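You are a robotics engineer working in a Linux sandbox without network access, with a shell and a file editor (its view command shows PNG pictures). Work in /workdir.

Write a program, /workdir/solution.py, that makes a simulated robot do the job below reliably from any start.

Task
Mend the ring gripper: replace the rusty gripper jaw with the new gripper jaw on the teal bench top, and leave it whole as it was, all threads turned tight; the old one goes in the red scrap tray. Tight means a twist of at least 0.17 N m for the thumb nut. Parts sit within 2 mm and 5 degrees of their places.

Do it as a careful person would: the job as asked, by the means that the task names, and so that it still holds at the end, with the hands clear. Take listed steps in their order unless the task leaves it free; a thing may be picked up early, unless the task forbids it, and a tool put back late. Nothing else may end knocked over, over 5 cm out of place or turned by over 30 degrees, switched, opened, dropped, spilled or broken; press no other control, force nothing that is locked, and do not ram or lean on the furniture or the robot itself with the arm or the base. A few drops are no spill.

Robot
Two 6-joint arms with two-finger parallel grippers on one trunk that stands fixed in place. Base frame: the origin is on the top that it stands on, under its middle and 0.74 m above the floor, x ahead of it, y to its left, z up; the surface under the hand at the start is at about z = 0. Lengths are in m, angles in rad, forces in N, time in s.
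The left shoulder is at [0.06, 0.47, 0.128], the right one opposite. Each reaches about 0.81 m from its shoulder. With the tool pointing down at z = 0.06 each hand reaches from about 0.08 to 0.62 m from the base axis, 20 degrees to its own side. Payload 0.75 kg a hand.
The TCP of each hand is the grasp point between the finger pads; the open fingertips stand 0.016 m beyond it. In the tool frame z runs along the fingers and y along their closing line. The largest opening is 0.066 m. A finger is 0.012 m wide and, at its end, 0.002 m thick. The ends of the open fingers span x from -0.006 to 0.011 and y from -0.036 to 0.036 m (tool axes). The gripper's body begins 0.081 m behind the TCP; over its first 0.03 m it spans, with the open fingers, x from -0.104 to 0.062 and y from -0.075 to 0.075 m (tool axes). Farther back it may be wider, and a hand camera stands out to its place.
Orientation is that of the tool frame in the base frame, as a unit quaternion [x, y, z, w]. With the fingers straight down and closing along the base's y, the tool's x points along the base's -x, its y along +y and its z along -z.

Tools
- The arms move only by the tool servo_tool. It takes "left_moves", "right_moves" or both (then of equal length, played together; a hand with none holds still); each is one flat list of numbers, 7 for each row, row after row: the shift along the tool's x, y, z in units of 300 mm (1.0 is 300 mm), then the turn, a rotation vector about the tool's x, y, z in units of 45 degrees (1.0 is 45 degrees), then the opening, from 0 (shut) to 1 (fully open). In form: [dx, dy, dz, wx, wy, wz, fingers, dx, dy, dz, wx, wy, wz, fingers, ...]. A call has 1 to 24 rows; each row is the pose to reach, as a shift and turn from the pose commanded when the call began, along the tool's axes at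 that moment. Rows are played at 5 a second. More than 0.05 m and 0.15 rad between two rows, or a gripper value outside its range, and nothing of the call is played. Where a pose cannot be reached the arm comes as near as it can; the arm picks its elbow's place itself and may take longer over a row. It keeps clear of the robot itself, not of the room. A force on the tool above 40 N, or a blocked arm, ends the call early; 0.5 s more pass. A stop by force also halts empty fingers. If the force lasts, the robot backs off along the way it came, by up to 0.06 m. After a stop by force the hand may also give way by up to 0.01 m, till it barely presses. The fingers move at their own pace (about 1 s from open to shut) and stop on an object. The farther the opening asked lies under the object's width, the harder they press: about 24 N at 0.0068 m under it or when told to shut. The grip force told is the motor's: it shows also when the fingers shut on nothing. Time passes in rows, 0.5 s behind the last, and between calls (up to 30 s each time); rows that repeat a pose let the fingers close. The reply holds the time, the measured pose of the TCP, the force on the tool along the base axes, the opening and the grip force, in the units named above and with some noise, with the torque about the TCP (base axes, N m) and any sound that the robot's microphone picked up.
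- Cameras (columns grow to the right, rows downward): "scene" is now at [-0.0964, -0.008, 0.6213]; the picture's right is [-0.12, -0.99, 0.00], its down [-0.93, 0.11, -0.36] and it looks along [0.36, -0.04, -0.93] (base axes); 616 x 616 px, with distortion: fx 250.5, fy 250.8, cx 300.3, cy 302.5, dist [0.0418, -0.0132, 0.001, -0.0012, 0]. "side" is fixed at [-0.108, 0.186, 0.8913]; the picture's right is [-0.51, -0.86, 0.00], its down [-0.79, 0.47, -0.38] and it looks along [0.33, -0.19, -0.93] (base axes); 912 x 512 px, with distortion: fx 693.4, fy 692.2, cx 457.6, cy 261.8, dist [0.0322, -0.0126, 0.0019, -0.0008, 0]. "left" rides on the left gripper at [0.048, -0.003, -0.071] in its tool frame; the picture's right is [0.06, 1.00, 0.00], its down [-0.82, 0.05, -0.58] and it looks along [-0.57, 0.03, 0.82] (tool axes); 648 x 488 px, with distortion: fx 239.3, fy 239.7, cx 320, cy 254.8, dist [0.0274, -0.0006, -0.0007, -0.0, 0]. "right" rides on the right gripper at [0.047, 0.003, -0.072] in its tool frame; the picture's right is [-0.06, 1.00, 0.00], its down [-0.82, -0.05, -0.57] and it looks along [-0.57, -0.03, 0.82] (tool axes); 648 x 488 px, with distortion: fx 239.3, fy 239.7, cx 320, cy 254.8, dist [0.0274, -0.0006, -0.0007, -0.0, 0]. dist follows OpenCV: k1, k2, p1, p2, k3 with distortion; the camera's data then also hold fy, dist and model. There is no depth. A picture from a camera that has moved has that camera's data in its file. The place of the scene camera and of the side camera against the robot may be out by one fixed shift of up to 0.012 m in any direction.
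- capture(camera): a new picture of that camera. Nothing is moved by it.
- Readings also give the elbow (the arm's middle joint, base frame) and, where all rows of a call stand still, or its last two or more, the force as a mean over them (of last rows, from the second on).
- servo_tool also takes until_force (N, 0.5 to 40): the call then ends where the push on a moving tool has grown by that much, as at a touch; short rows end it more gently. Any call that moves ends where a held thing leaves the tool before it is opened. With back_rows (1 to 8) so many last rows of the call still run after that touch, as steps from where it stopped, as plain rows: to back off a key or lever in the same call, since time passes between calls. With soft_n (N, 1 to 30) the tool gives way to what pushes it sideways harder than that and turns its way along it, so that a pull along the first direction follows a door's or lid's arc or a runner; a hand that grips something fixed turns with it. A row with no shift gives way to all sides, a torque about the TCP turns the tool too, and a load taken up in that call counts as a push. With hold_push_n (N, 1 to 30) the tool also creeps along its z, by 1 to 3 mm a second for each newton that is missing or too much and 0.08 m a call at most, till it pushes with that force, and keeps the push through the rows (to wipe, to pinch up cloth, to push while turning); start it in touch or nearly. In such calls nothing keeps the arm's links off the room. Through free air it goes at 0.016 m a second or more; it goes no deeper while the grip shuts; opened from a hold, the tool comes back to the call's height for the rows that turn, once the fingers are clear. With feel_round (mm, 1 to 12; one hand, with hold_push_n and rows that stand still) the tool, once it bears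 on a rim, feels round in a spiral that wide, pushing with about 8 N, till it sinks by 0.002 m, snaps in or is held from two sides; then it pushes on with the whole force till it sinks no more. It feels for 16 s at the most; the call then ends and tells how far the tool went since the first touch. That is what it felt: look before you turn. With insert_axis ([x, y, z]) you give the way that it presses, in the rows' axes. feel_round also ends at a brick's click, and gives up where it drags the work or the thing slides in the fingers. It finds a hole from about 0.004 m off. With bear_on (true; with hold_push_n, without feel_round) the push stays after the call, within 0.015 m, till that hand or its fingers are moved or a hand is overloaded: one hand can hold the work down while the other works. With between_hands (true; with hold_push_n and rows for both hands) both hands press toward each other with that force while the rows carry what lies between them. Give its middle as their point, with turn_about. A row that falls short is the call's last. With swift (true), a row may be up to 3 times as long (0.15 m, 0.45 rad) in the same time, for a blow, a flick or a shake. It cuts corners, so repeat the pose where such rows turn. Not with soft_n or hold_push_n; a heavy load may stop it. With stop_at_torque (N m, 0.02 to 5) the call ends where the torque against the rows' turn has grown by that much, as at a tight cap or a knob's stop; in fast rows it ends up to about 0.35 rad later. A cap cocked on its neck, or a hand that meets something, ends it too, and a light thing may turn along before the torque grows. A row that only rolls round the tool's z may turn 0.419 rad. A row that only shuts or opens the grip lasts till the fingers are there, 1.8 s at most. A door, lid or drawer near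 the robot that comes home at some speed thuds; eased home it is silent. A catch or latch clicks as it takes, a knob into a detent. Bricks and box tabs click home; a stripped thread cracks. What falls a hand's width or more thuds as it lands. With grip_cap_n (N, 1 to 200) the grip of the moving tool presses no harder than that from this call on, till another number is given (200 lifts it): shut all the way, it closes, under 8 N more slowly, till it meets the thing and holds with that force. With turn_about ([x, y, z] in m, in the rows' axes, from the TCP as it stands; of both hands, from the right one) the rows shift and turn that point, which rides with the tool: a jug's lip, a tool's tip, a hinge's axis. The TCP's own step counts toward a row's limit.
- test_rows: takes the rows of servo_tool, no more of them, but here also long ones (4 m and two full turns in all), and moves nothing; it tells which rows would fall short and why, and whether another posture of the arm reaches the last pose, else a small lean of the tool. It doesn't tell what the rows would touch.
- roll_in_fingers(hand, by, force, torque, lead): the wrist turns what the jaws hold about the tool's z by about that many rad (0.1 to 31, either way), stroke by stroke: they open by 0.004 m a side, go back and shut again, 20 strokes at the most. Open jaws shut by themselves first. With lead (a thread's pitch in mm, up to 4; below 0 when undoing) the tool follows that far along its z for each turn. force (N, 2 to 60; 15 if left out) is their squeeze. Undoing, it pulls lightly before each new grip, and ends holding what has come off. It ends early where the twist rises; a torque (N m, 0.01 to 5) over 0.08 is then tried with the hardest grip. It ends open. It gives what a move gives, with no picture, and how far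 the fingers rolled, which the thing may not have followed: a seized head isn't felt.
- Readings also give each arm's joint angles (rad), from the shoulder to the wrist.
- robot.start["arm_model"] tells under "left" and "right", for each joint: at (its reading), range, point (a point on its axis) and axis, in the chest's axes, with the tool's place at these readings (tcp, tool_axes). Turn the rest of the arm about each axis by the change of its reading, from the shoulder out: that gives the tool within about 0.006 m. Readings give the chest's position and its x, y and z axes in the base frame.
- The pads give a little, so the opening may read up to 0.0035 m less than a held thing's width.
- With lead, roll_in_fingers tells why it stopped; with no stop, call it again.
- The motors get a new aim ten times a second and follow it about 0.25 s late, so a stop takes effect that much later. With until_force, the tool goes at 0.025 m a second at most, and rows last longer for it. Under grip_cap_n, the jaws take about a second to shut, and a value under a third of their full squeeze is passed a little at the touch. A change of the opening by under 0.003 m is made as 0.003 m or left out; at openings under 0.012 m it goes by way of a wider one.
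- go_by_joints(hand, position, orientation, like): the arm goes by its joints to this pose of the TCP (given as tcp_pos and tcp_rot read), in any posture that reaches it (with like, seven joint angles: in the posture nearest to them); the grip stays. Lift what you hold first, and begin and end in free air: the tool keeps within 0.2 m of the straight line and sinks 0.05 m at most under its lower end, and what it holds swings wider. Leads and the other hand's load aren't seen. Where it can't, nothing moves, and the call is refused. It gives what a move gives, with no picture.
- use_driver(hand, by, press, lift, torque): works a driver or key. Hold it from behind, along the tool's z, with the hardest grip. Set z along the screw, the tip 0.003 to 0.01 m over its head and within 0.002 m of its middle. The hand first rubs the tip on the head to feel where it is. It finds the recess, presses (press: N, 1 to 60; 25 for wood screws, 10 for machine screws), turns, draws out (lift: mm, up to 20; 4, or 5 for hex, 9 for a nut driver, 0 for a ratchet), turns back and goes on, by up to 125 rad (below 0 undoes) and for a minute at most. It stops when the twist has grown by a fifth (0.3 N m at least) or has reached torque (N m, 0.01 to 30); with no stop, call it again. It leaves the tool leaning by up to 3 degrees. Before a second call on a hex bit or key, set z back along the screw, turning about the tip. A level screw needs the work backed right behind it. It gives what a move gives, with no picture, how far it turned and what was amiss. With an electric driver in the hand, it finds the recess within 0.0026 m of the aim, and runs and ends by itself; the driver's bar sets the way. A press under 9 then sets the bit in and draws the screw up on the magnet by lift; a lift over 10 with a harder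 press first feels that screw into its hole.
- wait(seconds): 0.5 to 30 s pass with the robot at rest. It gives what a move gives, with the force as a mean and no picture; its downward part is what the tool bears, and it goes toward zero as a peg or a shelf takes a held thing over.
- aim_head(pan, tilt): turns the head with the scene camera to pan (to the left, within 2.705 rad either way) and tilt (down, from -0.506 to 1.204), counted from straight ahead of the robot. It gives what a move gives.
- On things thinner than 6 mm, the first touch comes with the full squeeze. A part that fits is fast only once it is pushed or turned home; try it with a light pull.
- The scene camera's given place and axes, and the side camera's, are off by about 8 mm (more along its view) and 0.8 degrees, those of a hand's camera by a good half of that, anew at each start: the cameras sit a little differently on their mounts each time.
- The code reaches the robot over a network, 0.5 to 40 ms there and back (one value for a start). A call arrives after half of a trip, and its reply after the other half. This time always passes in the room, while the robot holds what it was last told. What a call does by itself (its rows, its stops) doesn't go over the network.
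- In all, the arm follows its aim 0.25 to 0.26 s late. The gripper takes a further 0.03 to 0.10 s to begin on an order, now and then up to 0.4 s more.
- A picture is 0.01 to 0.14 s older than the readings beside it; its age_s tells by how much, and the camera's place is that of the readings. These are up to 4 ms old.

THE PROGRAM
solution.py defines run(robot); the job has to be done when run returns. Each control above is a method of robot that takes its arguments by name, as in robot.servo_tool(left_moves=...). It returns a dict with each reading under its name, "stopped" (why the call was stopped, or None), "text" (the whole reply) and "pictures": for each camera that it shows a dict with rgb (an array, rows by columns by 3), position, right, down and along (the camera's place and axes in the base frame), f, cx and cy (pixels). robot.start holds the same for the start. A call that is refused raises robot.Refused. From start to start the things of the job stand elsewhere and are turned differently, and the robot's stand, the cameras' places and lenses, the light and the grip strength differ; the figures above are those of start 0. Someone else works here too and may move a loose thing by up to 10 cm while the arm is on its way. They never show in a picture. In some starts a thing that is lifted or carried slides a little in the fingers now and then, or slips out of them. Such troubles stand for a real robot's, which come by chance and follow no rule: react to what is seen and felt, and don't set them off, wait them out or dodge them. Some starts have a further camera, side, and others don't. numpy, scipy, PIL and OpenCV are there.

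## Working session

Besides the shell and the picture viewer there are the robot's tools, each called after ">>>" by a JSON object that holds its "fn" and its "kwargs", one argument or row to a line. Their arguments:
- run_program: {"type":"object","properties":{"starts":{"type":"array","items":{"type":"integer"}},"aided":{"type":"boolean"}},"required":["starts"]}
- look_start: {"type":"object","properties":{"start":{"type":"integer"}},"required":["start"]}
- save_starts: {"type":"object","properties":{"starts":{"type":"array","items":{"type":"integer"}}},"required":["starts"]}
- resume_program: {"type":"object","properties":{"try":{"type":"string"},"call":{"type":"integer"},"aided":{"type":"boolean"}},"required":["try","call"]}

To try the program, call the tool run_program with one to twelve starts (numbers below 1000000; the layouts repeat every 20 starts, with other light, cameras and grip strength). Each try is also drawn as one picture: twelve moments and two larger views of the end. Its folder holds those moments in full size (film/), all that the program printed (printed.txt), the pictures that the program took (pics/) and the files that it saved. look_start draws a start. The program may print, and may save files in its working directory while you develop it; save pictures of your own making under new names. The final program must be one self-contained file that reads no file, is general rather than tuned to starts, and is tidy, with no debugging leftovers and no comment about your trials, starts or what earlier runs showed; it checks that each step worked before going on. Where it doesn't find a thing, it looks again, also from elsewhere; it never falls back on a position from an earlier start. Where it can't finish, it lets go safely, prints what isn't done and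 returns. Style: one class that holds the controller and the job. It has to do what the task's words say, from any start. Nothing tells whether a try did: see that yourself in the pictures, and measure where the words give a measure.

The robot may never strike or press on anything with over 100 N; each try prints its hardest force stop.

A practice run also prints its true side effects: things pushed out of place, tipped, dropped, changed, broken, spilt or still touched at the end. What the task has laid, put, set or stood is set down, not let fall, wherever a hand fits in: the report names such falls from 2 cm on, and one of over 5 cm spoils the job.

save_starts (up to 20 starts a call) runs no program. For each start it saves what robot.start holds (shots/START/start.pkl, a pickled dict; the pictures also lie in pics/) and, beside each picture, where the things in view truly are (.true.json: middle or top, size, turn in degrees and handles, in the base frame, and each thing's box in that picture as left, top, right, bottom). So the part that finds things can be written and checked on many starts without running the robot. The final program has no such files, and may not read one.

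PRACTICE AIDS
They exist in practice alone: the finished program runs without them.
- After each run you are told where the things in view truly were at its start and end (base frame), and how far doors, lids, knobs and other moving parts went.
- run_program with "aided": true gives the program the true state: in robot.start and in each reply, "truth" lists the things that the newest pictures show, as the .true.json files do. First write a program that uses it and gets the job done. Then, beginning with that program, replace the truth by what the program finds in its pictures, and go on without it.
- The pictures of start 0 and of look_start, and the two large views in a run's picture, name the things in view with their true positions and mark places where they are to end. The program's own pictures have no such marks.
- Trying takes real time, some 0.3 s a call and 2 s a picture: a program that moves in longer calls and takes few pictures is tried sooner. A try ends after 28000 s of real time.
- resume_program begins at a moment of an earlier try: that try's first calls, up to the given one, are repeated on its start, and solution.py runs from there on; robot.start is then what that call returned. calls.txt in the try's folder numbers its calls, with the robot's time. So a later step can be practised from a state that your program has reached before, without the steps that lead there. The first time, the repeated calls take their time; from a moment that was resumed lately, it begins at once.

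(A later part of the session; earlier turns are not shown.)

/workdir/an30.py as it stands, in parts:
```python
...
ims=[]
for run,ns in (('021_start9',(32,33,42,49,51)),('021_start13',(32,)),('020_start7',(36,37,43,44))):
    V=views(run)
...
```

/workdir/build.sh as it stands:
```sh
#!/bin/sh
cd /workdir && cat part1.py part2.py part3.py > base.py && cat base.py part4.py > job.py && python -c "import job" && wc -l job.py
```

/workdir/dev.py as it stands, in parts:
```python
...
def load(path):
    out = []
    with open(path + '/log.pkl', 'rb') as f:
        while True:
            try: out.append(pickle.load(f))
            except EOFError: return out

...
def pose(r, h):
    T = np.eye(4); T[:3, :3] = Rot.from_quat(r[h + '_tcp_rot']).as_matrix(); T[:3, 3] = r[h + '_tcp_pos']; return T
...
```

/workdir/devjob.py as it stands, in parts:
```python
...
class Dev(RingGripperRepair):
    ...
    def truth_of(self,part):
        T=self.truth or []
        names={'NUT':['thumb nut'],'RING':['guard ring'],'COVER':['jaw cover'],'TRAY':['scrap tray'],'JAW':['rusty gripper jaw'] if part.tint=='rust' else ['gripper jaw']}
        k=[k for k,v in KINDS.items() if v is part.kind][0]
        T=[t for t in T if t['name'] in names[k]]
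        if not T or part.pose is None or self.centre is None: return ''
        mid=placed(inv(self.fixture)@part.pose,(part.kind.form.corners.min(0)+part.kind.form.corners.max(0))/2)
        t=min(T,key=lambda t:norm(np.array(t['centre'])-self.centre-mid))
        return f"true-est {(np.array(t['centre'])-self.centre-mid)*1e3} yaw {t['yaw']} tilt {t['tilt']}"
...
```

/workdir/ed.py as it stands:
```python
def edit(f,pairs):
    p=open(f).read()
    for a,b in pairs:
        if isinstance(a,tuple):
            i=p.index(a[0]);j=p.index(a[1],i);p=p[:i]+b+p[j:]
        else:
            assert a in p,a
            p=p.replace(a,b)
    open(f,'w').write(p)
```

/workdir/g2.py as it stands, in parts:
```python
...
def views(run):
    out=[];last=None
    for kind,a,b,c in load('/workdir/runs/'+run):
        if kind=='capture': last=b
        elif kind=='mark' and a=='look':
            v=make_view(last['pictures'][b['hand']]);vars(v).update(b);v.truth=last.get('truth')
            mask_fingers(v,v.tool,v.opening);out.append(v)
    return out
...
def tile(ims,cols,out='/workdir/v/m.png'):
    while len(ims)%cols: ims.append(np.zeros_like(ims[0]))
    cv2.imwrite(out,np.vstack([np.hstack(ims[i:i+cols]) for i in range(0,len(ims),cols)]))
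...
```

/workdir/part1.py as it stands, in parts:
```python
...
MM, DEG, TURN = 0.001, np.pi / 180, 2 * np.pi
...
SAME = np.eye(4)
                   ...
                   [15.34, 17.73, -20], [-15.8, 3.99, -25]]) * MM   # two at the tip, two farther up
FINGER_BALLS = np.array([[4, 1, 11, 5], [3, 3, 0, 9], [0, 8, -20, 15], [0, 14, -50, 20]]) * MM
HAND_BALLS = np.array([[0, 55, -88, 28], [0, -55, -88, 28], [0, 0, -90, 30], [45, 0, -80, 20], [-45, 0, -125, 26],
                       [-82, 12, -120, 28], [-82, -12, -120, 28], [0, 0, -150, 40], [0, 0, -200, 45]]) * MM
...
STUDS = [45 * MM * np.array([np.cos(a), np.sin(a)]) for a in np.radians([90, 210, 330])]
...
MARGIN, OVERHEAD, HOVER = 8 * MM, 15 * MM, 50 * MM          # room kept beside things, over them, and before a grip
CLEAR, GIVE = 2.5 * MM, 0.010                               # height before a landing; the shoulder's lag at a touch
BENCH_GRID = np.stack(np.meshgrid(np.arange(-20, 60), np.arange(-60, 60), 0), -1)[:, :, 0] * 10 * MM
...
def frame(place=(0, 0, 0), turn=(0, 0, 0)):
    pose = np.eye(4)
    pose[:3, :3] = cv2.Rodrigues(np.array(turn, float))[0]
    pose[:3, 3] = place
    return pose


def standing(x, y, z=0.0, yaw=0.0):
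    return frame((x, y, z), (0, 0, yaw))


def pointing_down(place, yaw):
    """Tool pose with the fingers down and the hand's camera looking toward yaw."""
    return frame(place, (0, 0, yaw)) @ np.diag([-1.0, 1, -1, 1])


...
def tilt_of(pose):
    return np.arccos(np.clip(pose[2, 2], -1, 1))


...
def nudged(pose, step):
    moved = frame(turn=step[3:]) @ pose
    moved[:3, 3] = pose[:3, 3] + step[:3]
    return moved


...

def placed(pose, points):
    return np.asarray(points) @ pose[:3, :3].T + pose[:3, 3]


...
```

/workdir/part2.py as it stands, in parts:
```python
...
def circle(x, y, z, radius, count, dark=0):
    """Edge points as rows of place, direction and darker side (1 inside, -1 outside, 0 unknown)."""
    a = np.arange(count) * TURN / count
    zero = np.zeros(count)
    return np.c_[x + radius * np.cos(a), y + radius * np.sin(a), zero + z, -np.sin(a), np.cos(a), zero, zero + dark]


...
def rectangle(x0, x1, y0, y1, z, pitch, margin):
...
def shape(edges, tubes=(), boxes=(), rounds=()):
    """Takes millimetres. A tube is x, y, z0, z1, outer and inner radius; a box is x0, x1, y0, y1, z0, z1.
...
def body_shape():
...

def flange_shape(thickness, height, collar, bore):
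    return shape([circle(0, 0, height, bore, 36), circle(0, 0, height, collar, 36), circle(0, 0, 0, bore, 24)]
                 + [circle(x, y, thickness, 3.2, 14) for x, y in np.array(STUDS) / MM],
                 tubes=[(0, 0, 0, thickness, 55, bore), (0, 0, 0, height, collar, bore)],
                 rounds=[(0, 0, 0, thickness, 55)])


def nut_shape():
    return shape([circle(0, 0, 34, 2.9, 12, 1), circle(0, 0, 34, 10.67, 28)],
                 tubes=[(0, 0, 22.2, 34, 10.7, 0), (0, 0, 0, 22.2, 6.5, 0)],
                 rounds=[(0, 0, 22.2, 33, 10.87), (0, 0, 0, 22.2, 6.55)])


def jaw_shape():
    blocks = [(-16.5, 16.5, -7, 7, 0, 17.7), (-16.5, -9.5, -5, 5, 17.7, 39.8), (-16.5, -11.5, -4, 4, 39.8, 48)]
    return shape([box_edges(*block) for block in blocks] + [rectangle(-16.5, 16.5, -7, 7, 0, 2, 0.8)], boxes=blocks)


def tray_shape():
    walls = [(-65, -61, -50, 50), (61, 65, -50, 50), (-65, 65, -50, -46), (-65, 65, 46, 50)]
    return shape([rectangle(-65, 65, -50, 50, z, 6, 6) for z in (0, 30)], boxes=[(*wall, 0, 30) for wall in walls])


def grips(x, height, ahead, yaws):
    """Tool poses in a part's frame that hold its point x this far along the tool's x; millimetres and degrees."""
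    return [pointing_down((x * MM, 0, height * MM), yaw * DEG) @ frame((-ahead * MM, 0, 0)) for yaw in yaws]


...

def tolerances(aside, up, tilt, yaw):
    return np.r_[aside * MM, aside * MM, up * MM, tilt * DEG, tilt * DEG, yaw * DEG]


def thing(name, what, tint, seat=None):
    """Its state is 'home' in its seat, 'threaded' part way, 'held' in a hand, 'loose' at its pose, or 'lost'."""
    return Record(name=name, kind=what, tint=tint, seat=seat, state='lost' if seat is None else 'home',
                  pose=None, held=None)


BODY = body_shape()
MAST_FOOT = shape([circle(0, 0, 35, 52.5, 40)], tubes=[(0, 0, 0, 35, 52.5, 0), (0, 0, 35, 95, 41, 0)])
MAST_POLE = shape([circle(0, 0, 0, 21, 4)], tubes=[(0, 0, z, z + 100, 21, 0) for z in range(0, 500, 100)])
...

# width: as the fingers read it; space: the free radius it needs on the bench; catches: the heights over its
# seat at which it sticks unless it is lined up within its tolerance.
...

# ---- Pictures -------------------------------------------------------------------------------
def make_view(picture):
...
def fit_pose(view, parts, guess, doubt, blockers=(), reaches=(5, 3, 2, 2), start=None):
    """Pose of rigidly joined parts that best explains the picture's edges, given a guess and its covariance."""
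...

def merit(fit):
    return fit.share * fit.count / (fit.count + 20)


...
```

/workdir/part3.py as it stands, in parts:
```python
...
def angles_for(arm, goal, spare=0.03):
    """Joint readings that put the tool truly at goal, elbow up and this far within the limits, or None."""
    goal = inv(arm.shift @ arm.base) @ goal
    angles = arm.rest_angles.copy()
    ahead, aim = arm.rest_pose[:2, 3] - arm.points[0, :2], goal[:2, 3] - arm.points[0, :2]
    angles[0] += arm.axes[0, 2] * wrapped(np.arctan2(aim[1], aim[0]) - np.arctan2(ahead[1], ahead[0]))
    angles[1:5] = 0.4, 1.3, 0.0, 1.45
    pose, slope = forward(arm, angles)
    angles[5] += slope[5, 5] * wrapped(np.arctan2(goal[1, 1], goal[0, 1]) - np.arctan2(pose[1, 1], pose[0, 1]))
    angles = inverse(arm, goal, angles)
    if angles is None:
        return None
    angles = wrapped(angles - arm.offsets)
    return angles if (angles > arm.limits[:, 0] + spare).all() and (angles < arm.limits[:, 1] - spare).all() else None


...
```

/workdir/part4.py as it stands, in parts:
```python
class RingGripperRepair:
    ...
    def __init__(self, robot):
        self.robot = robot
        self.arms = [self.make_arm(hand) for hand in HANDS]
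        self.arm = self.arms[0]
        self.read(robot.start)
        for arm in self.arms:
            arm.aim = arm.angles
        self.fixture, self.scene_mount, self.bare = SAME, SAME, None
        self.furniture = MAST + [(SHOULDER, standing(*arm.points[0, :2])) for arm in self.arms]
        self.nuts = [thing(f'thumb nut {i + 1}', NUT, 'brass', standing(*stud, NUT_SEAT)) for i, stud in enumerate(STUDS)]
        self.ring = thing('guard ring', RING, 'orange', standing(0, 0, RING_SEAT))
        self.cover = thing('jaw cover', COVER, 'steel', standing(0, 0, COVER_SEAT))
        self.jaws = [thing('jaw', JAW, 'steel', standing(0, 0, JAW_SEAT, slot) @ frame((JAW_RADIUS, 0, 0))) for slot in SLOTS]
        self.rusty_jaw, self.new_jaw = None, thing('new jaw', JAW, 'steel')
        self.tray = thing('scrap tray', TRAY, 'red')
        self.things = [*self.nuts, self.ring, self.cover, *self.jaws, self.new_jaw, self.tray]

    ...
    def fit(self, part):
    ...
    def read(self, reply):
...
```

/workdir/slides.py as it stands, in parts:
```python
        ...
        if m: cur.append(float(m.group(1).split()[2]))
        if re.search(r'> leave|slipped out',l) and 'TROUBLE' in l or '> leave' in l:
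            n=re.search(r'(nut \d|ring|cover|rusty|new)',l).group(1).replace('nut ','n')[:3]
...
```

```bash
cd /workdir && cat > an33.py <<'E'
from g2 import *
import re,json
ims=[]
for run,name in (('021_start13','rusty gripper jaw'),('022_start2','thumb nut'),('022_start13','thumb nut'),('022_start14','thumb nut')):
    t=open(f'runs/{run}/trace.txt').read();i=t.index('slipped out');ns=[int(x) for x in re.findall(r'look#(\d+)',t[i:])[:2]]
    V=views(run)
    for n in ns:
        v=V[n];ims.append(np.ascontiguousarray(v.rgb[...,::-1]))
    print(run,[x for x in V[ns[0]].truth if x['name']==name])
tile(ims,4)
st=pickle.load(open('shots/0/start.pkl','rb')) if 0 else None
E
python an33.py | cut -c1-900; python -c "
import pickle;s=pickle.load(open('/workdir/shots/0/start.pkl','rb'));print(s['arm_model']['left']['range'])"
```

```text
021_start13 [{'name': 'rusty gripper jaw', 'centre': [0.336, 0.056, 0.057], 'size': [0.033, 0.014, 0.048], 'yaw': -57.0, 'tilt': 90, 'foot_top_z': [0.05, 0.064]}]
022_start2 [{'name': 'thumb nut', 'centre': [0.289, -0.092, 0.086], 'size': [0.022, 0.022, 0.034], 'yaw': -90.0, 'tilt': 0, 'foot_top_z': [0.069, 0.103]}, {'name': 'thumb nut', 'centre': [0.129, -0.07, 0.017], 'size': [0.022, 0.022, 0.034], 'yaw': -1.0, 'tilt': 0, 'foot_top_z': [0.0, 0.034]}, {'name': 'thumb nut', 'centre': [0.211, -0.093, 0.092], 'size': [0.022, 0.022, 0.034], 'yaw': 58.0, 'tilt': 0, 'foot_top_z': [0.075, 0.109]}]
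022_start13 [{'name': 'thumb nut', 'centre': [0.339, 0.058, 0.086], 'size': [0.022, 0.022, 0.034], 'yaw': -90.0, 'tilt': 0, 'foot_top_z': [0.069, 0.103]}, {'name': 'thumb nut', 'centre': [0.145, 0.113, 0.017], 'size': [0.022, 0.022, 0.034], 'yaw': -82.0, 'tilt': 180, 'foot_top_z': [0.0, 0.034]}, {'name': 'thumb nut', 'centre': [0.261, 0.058, 0.086], 'size': [0.022, 0.022, 0.034], 'yaw': -90.0, 'tilt': 0, 'foot_top_z': [0.069, 0.103]}]
022_start14 [{'name': 'thumb nut', 'centre': [0.168, -0.131, 0.017], 'size': [0.022, 0.022, 0.034], 'yaw': -140.0, 'tilt': 180, 'foot_top_z': [0.0, 0.034]}, {'name': 'thumb nut', 'centre': [0.15, -0.148, 0.017], 'size': [0.022, 0.022, 0.034], 'yaw': 9.0, 'tilt': 0, 'foot_top_z': [0.0, 0.034]}, {'name': 'thumb nut', 'centre': [0.209, -0.148, 0.017], 'size': [0.022, 0.022, 0.034], 'yaw': 16.0, 'tilt': 0, 'foot_top_z': [0.0, 0.034]}]
[[-3.05433, 3.05433], [-1.81514, 1.22173], [0.0, 0.0], [0.03491, 3.10669], [-3.05433, 3.05433], [-1.8326, 2.19911], [-3.05433, 3.05433]]
```

View /workdir/v/m.png

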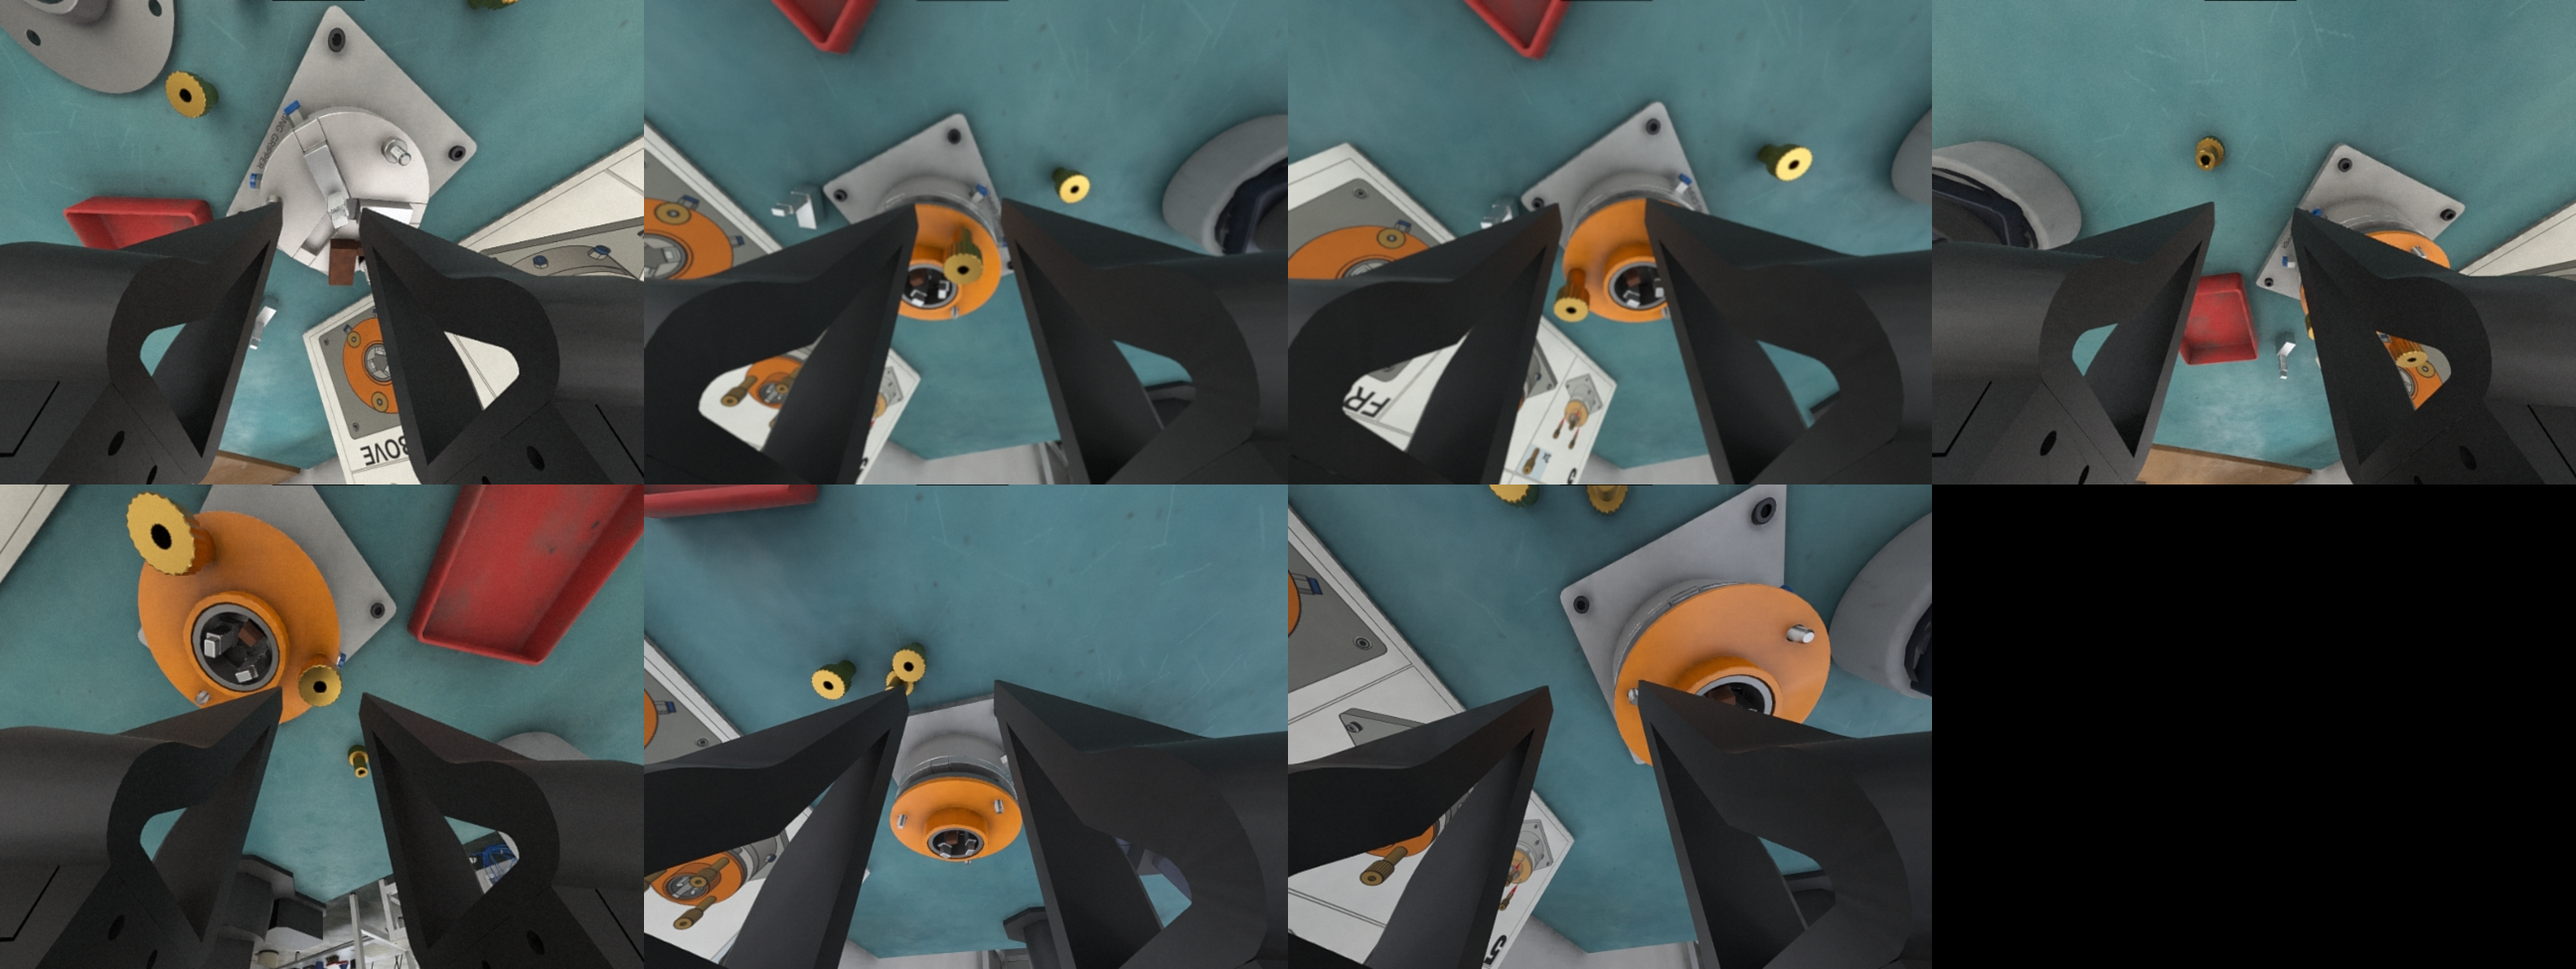

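```bash
cd /workdir && grep -l "does not make out" runs/022*/trace.txt; f=$(grep -l "does not make out" runs/022*/trace.txt | head -1); grep -B10 -A12 "does not make out" $f | cut -c1-170; for s in 0 1 2 3 4 5 6 8 9 10 13 14; do echo -n "$s: "; grep -A8 "> calibrate" runs/022_start$s/trace.txt | grep -o "loc=[A-Za-z]* [0-9./]*" | sed 's/loc=True //; s/loc=False /F/' | tr '\n' ' '; echo; done
```

```text
runs/022_start13/trace.txt
 386  533.6    > travel [240.  451.2 290. ]
 387  539.0    > calibrate
 387  539.0     > travel [276.9  25.2 190. ]
 389  543.6     look#43 loc=False 0.71/50 corr [ 0.  0.  0.  0. -0.  0.]
 389  543.6     > travel [276.9  25.2 190. ]
 391  546.6     look#44 loc=False 0.70/49 corr [ 0.  0.  0. -0. -0.  0.]
 391  546.6     > travel [276.9  25.2 190. ]
 393  552.0     look#45 loc=True 0.77/428 corr [ 2.2 -0.5 -1.9 -0.9 -1.4 -0.9]
 393  552.0     > travel [248.8 -38.9 150. ]
 395  555.2     look#46 loc=True 0.80/439 corr [ 0.8  1.1  0.8 -0.2  0.5 -0.2]
 395  555.2     TROUBLE Trouble('the right hand does not make out the ring gripper')
 395  555.2 > fit new jaw
 395  555.2  > bring new jaw .
 395  555.2   > fetch new jaw .
 395  555.2    > calibrate
 395  555.2     > travel [276.9  25.2 190. ]
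 397  556.9     look#47 loc=True 0.80/485 corr [-0.1  0.  -0.3  0.2  0.   0. ]
 397  556.9     > travel [276.9  25.2 170. ]
 399  560.1     look#48 loc=True 0.85/423 corr [-0.4 -0.4  0.3 -0.1  0.   0.1]
 399  560.1     > travel [276.9  25.2 160. ]
 401  565.5     look#49 loc=True 0.82/376 corr [ 0.1  0.2 -0.4 -0.1 -0.1  0. ]
 401  565.5     > travel [248.8 -38.9 150. ]
 403  568.5     look#50 loc=True 0.79/434 corr [ 0.3  0.3  0.1 -0.   0.1  0. ]
0: 0.90/732 0.91/745 0.89/692 0.89/685 0.78/554 0.79/575 0.78/548 0.70/449 
1: 0.79/638 0.80/655 0.80/621 0.78/597 0.85/605 0.87/631 0.86/601 0.84/536 
2: 0.79/653 0.83/657 0.87/672 0.78/606 0.85/601 0.86/616 0.88/590 0.84/562 
3: 0.75/552 0.80/621 0.82/614 0.76/589 
4: F0.71/50 0.91/749 0.91/694 0.92/705 0.81/576 0.84/610 0.85/595 0.82/534 
5: F0.74/52 0.88/724 0.92/665 0.88/688 0.89/515 0.85/353 0.90/333 0.84/462 
6: 0.92/756 0.90/732 0.92/715 0.92/715 F0.54/38 0.85/603 0.85/588 0.87/543 
8: F0.41/29 0.87/729 0.87/680 0.87/670 0.73/522 0.77/547 0.73/506 0.68/441 
9: 0.86/704 0.89/685 0.90/633 0.83/654 0.83/463 0.90/286 0.91/259 0.85/470 
10: 0.80/599 0.82/672 0.84/662 0.78/606 0.85/575 0.83/606 0.86/597 0.81/521 
13: 0.87/678 0.89/701 0.91/670 0.86/673 F0.71/50 F0.70/49 0.77/428 0.80/439 0.80/485 0.85/423 0.82/376 0.79/434 
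14: 0.88/735 0.88/680 0.90/641 0.90/695 
```

```bash
cd /workdir && cat > moved.py <<'E'
import sys,glob,numpy as np
from dev import load
for run in sorted(glob.glob(f'runs/{sys.argv[1]}_*')):
    first={};n=0;out=[]
    for kind,a,b,c in load(run):
        if kind=='mark': continue
        n+=kind!='start'
        for t in b.get('truth') or []:
            if t['name']=='scrap tray' or (t['name']=='gripper jaw' and t['centre'][2]<.03) or t['name']=='leaflet':
                p=np.array(t['centre'][:2])
                if t['name'] in first and np.linalg.norm(p-first[t['name']])>.008: out.append((n,t['name'],((p-first[t['name']])*1e3).round().tolist()))
                first[t['name']]=p
    print(run,out)
E
python moved.py 022; python moved.py 021; python moved.py 020
```

```text
runs/022_start0 []
runs/022_start1 []
runs/022_start10 []
runs/022_start13 [(424, 'gripper jaw', [-177.0, 114.0])]
runs/022_start14 []
runs/022_start2 []
runs/022_start3 []
runs/022_start4 []
runs/022_start5 []
runs/022_start6 []
runs/022_start8 [(492, 'gripper jaw', [-60.0, 2.0])]
runs/022_start9 []
runs/021_start13 []
runs/021_start2 []
runs/021_start8 []
runs/021_start9 [(410, 'scrap tray', [-2.0, 15.0]), (453, 'gripper jaw', [38.0, -115.0]), (468, 'gripper jaw', [-29.0, 68.0]), (482, 'gripper jaw', [1.0, -104.0]), (515, 'gripper jaw', [-10.0, 91.0]), (548, 'gripper jaw', [268.0, 189.0]), (595, 'gripper jaw', [9.0, 0.0]), (607, 'gripper jaw', [-88.0, -53.0])]
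runs/020_start7 []
```

```bash
cd /workdir && grep -n "" runs/022_start8/trace.txt | awk '/== fit the new jaw/,/== fit the jaw cover/' | grep -v " dip \|> land\|< True\|look#" | cut -c1-200 | head -24; grep -n " 40[0-9] \| 41[0-2] " runs/021_start9/trace.txt | cut -c1-200 | head -20
```

```text
292: 464  577.4 == fit the new jaw
293: 464  577.4 > fit new jaw
294: 464  577.4  > bring new jaw .
295: 464  577.4   > fetch new jaw .
296: 464  577.4    > find new jaw
297: 464  577.4     > travel [ 240.  -451.2  290. ]
298: 467  582.6     > visit [246.1 208.7  15. ]
299: 467  582.6      > travel [ 240.  -451.2  290. ]
300: 468  583.4      > travel [222.9 241.3 121. ]
302: 470  586.3     > discover . new jaw
303: 470  586.3      accept new jaw True 0.72/100  at [143.8 127.3   0.4  -0.2  -0.2  -5.3] true-est [ 0.1 -0.  -0.4] yaw -5.0 tilt 0
304: 471  588.3    > travel [235.4 208.8  74.4]
306: 474  594.5    > follow . new jaw
307: 474  594.5     accept new jaw True 0.77/109 [-0.1  0.1 -1.3 -0.4 -0.4  0.3] at [143.7 127.4  -0.9  -0.6  -0.7  -5. ] true-est [ 0.4 -0.3  0.9] yaw -5.0 tilt 0
309: 480  599.4    > follow . new jaw
310: 480  599.4     accept new jaw True 0.80/113 [-0.1  0.8  1.1  0.7 -1.1 -0.2] at [143.7 128.2   0.3   0.2  -1.8  -5.2] true-est [ 0.9 -0.8 -0.3] yaw -5.0 tilt 0
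312:                 load 0.78/75x2 held [ 6.6  0.3 23.4] tilt [-0.8  0. ] true-est [ 0.7 -1.2  0.5] yaw -5.0 tilt 0
313: 484  603.6   > put_aside new jaw .
314: 484  603.6    > travel [173.7 210.9  73.5]
316:                 load 0.82/75x2 held [ 6.5  0.5 25.9] tilt [ 0.4 -0.2] true-est [ 0.4 -0.3 -0.3] yaw -5.0 tilt 4
317: 488  607.3    > set_down [180. 210.   0.]
325: 497  614.7    > leave new jaw
327: 501  618.2     > follow . new jaw
328: 501  618.2      accept new jaw True 0.82/115 [ 0.7  0.6  0.7 -0.3 -0.4 -0.8] at [ 83.  130.5  -0.1  -0.2  -0.5  -5.4] true-est [-1.  -0.8  0.1] yaw -6.0 tilt 0
271: 405  531.9    look#41 loc=False 0.00/0 corr [ 0.  0.  0. -0.  0. -0.]
272: 405  531.9    > follow . rusty jaw
273: 405  531.9     accept rusty jaw True 0.85/101 [ 0.8 -0.3  0.3 -0.5  0.3 -0.4] at [-189.5  -52.1   -0.6   -0.    -0.2  -45.3] true-est [-1.4  1.   0.6] yaw -45.0 tilt 0
274: 408  535.9    look#42 loc=False 0.00/0 corr [ 0.  0.  0. -0. -0. -0.]
276: 408  535.9  > travel [ 335.5 -124.6   78.9]
277: 410  543.0   !! heard: thud
278: 410  543.0   !! stopped in row 22 (right hand): the held thing left the tool; the commanded pose is now the measured one
279: 410  543.0   TROUBLE Trouble('the rusty jaw slipped out of the fingers')
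280: 412  545.0 > scrap
281: 412  545.0  > find rusty jaw
282: 412  545.0   > visit [ 333.7 -125.1    0. ]
283: 412  545.0    > travel [ 308.9 -156.4  121. ]
```

```bash
cd /workdir && cp part4.py part4_v022.py && cp part2.py part2_v022.py && cat > e1.py <<'E'
from ed import edit
edit('part1.py',[
("""FINGER_BALLS = np.array([[4, 1, 11, 5], [3, 3, 0, 9], [0, 8, -20, 15], [0, 14, -50, 20]]) * MM
""","""FINGER_BALLS = np.array([(x, radius, z, radius) for z, radius, back, front in (
    (14, 1.5, 0.5, 7.5), (9, 2.2, -1, 8), (4, 3, -2, 8), (-3, 4.5, -3, 8), (-12, 7, -4, 7), (-28, 12, -4, 4),
    (-50, 17, -3, 3)) for x in np.linspace(back, front, 3)]) * MM
"""),
("CLEAR, GIVE = ","LEAN, SLANT = 56 * DEG, 22 * DEG                            # most that the fingers, and their closing line, may tilt\nCLEAR, GIVE = "),
("def placed(pose, points):",'''def tipped(pose, tilt):
    """The pose turned about a level axis through its origin till it has this tilt."""
    axis = np.cross((0, 0, 1), pose[:3, 2])
    return nudged(pose, np.r_[0, 0, 0, axis / max(norm(axis), 1e-9) * (tilt - tilt_of(pose))])


def placed(pose, points):'''),
])
edit('part2.py',[
(("def flange_shape(","def nut_shape"),'''def flange_shape(thickness, height, collar, bore):
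    return shape([circle(0, 0, height, bore, 36), circle(0, 0, height, collar, 36)]
                 + [circle(x, y, thickness, 3.35, 24) for x, y in np.array(STUDS) / MM],
                 tubes=[(0, 0, 0, thickness, 55, bore), (0, 0, 0, height, collar, bore)],
                 rounds=[(0, 0, 0, thickness, 55)])


'''),
("[circle(0, 0, 34, 2.9, 12, 1), circle(0, 0, 34, 10.67, 28)]","[circle(0, 0, 34, 2.9, 12, 1), circle(0, 0, 34, 10.67, 28), circle(0, 0, 0, 2.9, 12, 1)]"),
("rectangle(-65, 65, -50, 50, z, 6, 6)","rectangle(-65, 65, -50, 50, z, 3, 6)"),
(("def grips(","def tolerances("),'''def middle(form, pose):
    return placed(pose, (form.corners.min(0) + form.corners.max(0)) / 2)


def grounded(form, pose):
    """The pose shifted so that the shape lies on the bench, with its middle over the origin."""
    return frame(-np.r_[middle(form, pose)[:2], placed(pose, form.corners)[:, 2].min()]) @ pose


def grips(x, height, ahead, yaws, width, opening):
    """Holds on an upright part that put its point x this far along the tool's x; millimetres and degrees."""
    return [Record(pose=pointing_down((x * MM, 0, height * MM), yaw * DEG) @ frame((-ahead * MM, 0, 0)),
                   width=width * MM, opening=opening * MM, rank=0) for yaw in yaws]


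def pinches(point, yaws, leans, width, sideways=0):
    """Holds with the finger tips at a point of a fallen part; the less they lean against it, the better they rank."""
    return [Record(pose=pointing_down(np.array(point) * MM, yaw * DEG) @ frame(turn=(sideways * DEG, 0, 0))
                   @ frame(turn=(0, lean * DEG, 0)) @ frame((-4 * MM, 0, -9 * MM)),
                   width=width * MM, opening=(width + 10) * MM, rank=abs(lean) + 2 * abs(sideways))
            for yaw in yaws for lean in leans]


def rests(form, turns, step=360):
    """For each way in which a shape can lie, given as a rotation vector, its poses at every step of yaw."""
    return [[grounded(form, frame(turn=(0, 0, yaw * DEG)) @ frame(turn=np.radians(turn))) for yaw in range(0, 360, step)]
            for turn in turns]


'''),
(("BODY = body_shape()","MAST_FOOT ="),'''BODY, TRAY_SHAPE, NUT_SHAPE, JAW_SHAPE = body_shape(), tray_shape(), nut_shape(), jaw_shape()
'''),
(("# width: as the fingers","# ---- Pictures"),'''def flange_kind(form, width, opening, catches):
    leaning = [(*20 * circle(0, 0, 0, 1, 8)[i, :2], 0) for i in range(8)]
    return Record(form=form, area=(20, 200), rests=rests(form, [(0, 0, 0)] + leaning), holes=True,
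                  floors=np.array([0, 62, 77]) * MM, tilts=[0], space=80 * MM, pinches=[],
                  grips=grips(0, form.corners[:, 2].max() / MM / 4 + 17, 3, (270, 30, 150), width, opening),
                  catches=np.array(catches) * MM, tolerance=tolerances(0.5, 1.2, 0.8, 0.5))


# The kinds of things. area: how large its colour looks (cm2); floors: the heights at which it may come to lie;
# tilts: at which it can be laid down; space: the free radius it needs on the bench; catches: the heights over
# its seat at which it sticks unless it is lined up within its tolerance.
TRAY = Record(form=TRAY_SHAPE, area=(30, 400), rests=rests(TRAY_SHAPE, [(0, 0, 0)], 8), holes=False, floors=[0])
RING = flange_kind(flange_shape(4, 20, 26, 22.45), 50.6, 66, (19, 11.8))
COVER = flange_kind(flange_shape(5, 24, 22, 18.35), 43, 60, (16.8,))
NUT = Record(form=NUT_SHAPE, area=(0.5, 20), holes=False, floors=np.array([0, 8, 73]) * MM,
             rests=rests(NUT_SHAPE, [(0, 0, 0), (0, 180, 0)]) + rests(NUT_SHAPE, [(0, 85, 0)], 12),
             tilts=np.radians([0, 88, 180]), space=45 * MM, grips=grips(0, 29, 1, range(0, 360, 30), 20.8, 32),
             pinches=pinches((0, 0, 27), range(0, 360, 30), (45, -45, 90, -90, 135, -135, 180), 20.8)
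             + pinches((0, 0, 17), range(0, 360, 30), (0,), 33.5, 90) + pinches((0, 0, 17), range(0, 360, 30), (0,), 33.5, -90),
             catches=(8.8 * MM,), tolerance=tolerances(0.7, 1.2, 1.2, 20))
JAW = Record(form=JAW_SHAPE, area=(0.6, 20), holes=False, floors=np.array([0, 8, 43, 50, 60]) * MM,
             rests=rests(JAW_SHAPE, [(0, 0, 0), (90, 0, 0), (-90, 0, 0), (0, 90, 0), (0, -90, 0), (0, 133, 0)], 12),
             tilts=np.radians([0, 90]), space=50 * MM, grips=grips(-2.5, 24, 4, (180, 0), 13.2, 28),
             pinches=pinches((-2.5, 0, 10), (0, 180), (45, -45, 90, -90, 135, -135), 13.2)
             + pinches((0, 0, 10), (90, 270), (1, 45, -45, 90, -90), 32.4),
             catches=(7.6 * MM,), tolerance=tolerances(0.45, 1.2, 1, 0.7))


'''),
("                  pose=None, held=None)","                  pose=None, hold=None, held=None, misses=0)"),
("def merit(fit):",'''def match_holes(view, form, fit, doubt, blockers, span):
    """A flange's outline tells nothing of its yaw: looks for its holes this far to either side."""
    others = [fit_pose(view, [(form, SAME)], fit.pose @ standing(0, 0, 0, yaw), doubt, blockers, (4, 2, 2))
              for yaw in np.arange(-span, span, 2.5 * DEG)]
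    best = max(others, key=merit)
    return best if merit(best) > merit(fit) + 0.04 else fit


def merit(fit):'''),
])
edit('part3.py',[
("""    return angles if (angles > arm.limits[:, 0] + spare).all() and (angles < arm.limits[:, 1] - spare).all() else None
""","""    within = (angles > arm.limits[:, 0] + spare).all() and (angles < arm.limits[:, 1] - spare).all()
    return angles if within and abs(angles[3]) < 1.3 and angles[4] > 0.3 else None
"""),
])
E
python e1.py && grep -n "middle" part2.py
```

```text
120:def middle(form, pose):
125:    """The pose shifted so that the shape lies on the bench, with its middle over the origin."""
126:    return frame(-np.r_[middle(form, pose)[:2], placed(pose, form.corners)[:, 2].min()]) @ pose
303:    middle, steps = strength[:, 1:-1], steps[2:-2]
304:    peak = (middle >= strength[:, :-2]) & (middle > strength[:, 2:]) & (middle > 0.25)
306:    score = peak * np.minimum(middle, 1.2) * np.exp(-(steps / reach) ** 2)
357:            middle = edges.spots.mean(0)
358:            here, there = on_level(view, [middle, middle + shift], edges.points[:, 2].mean())
```

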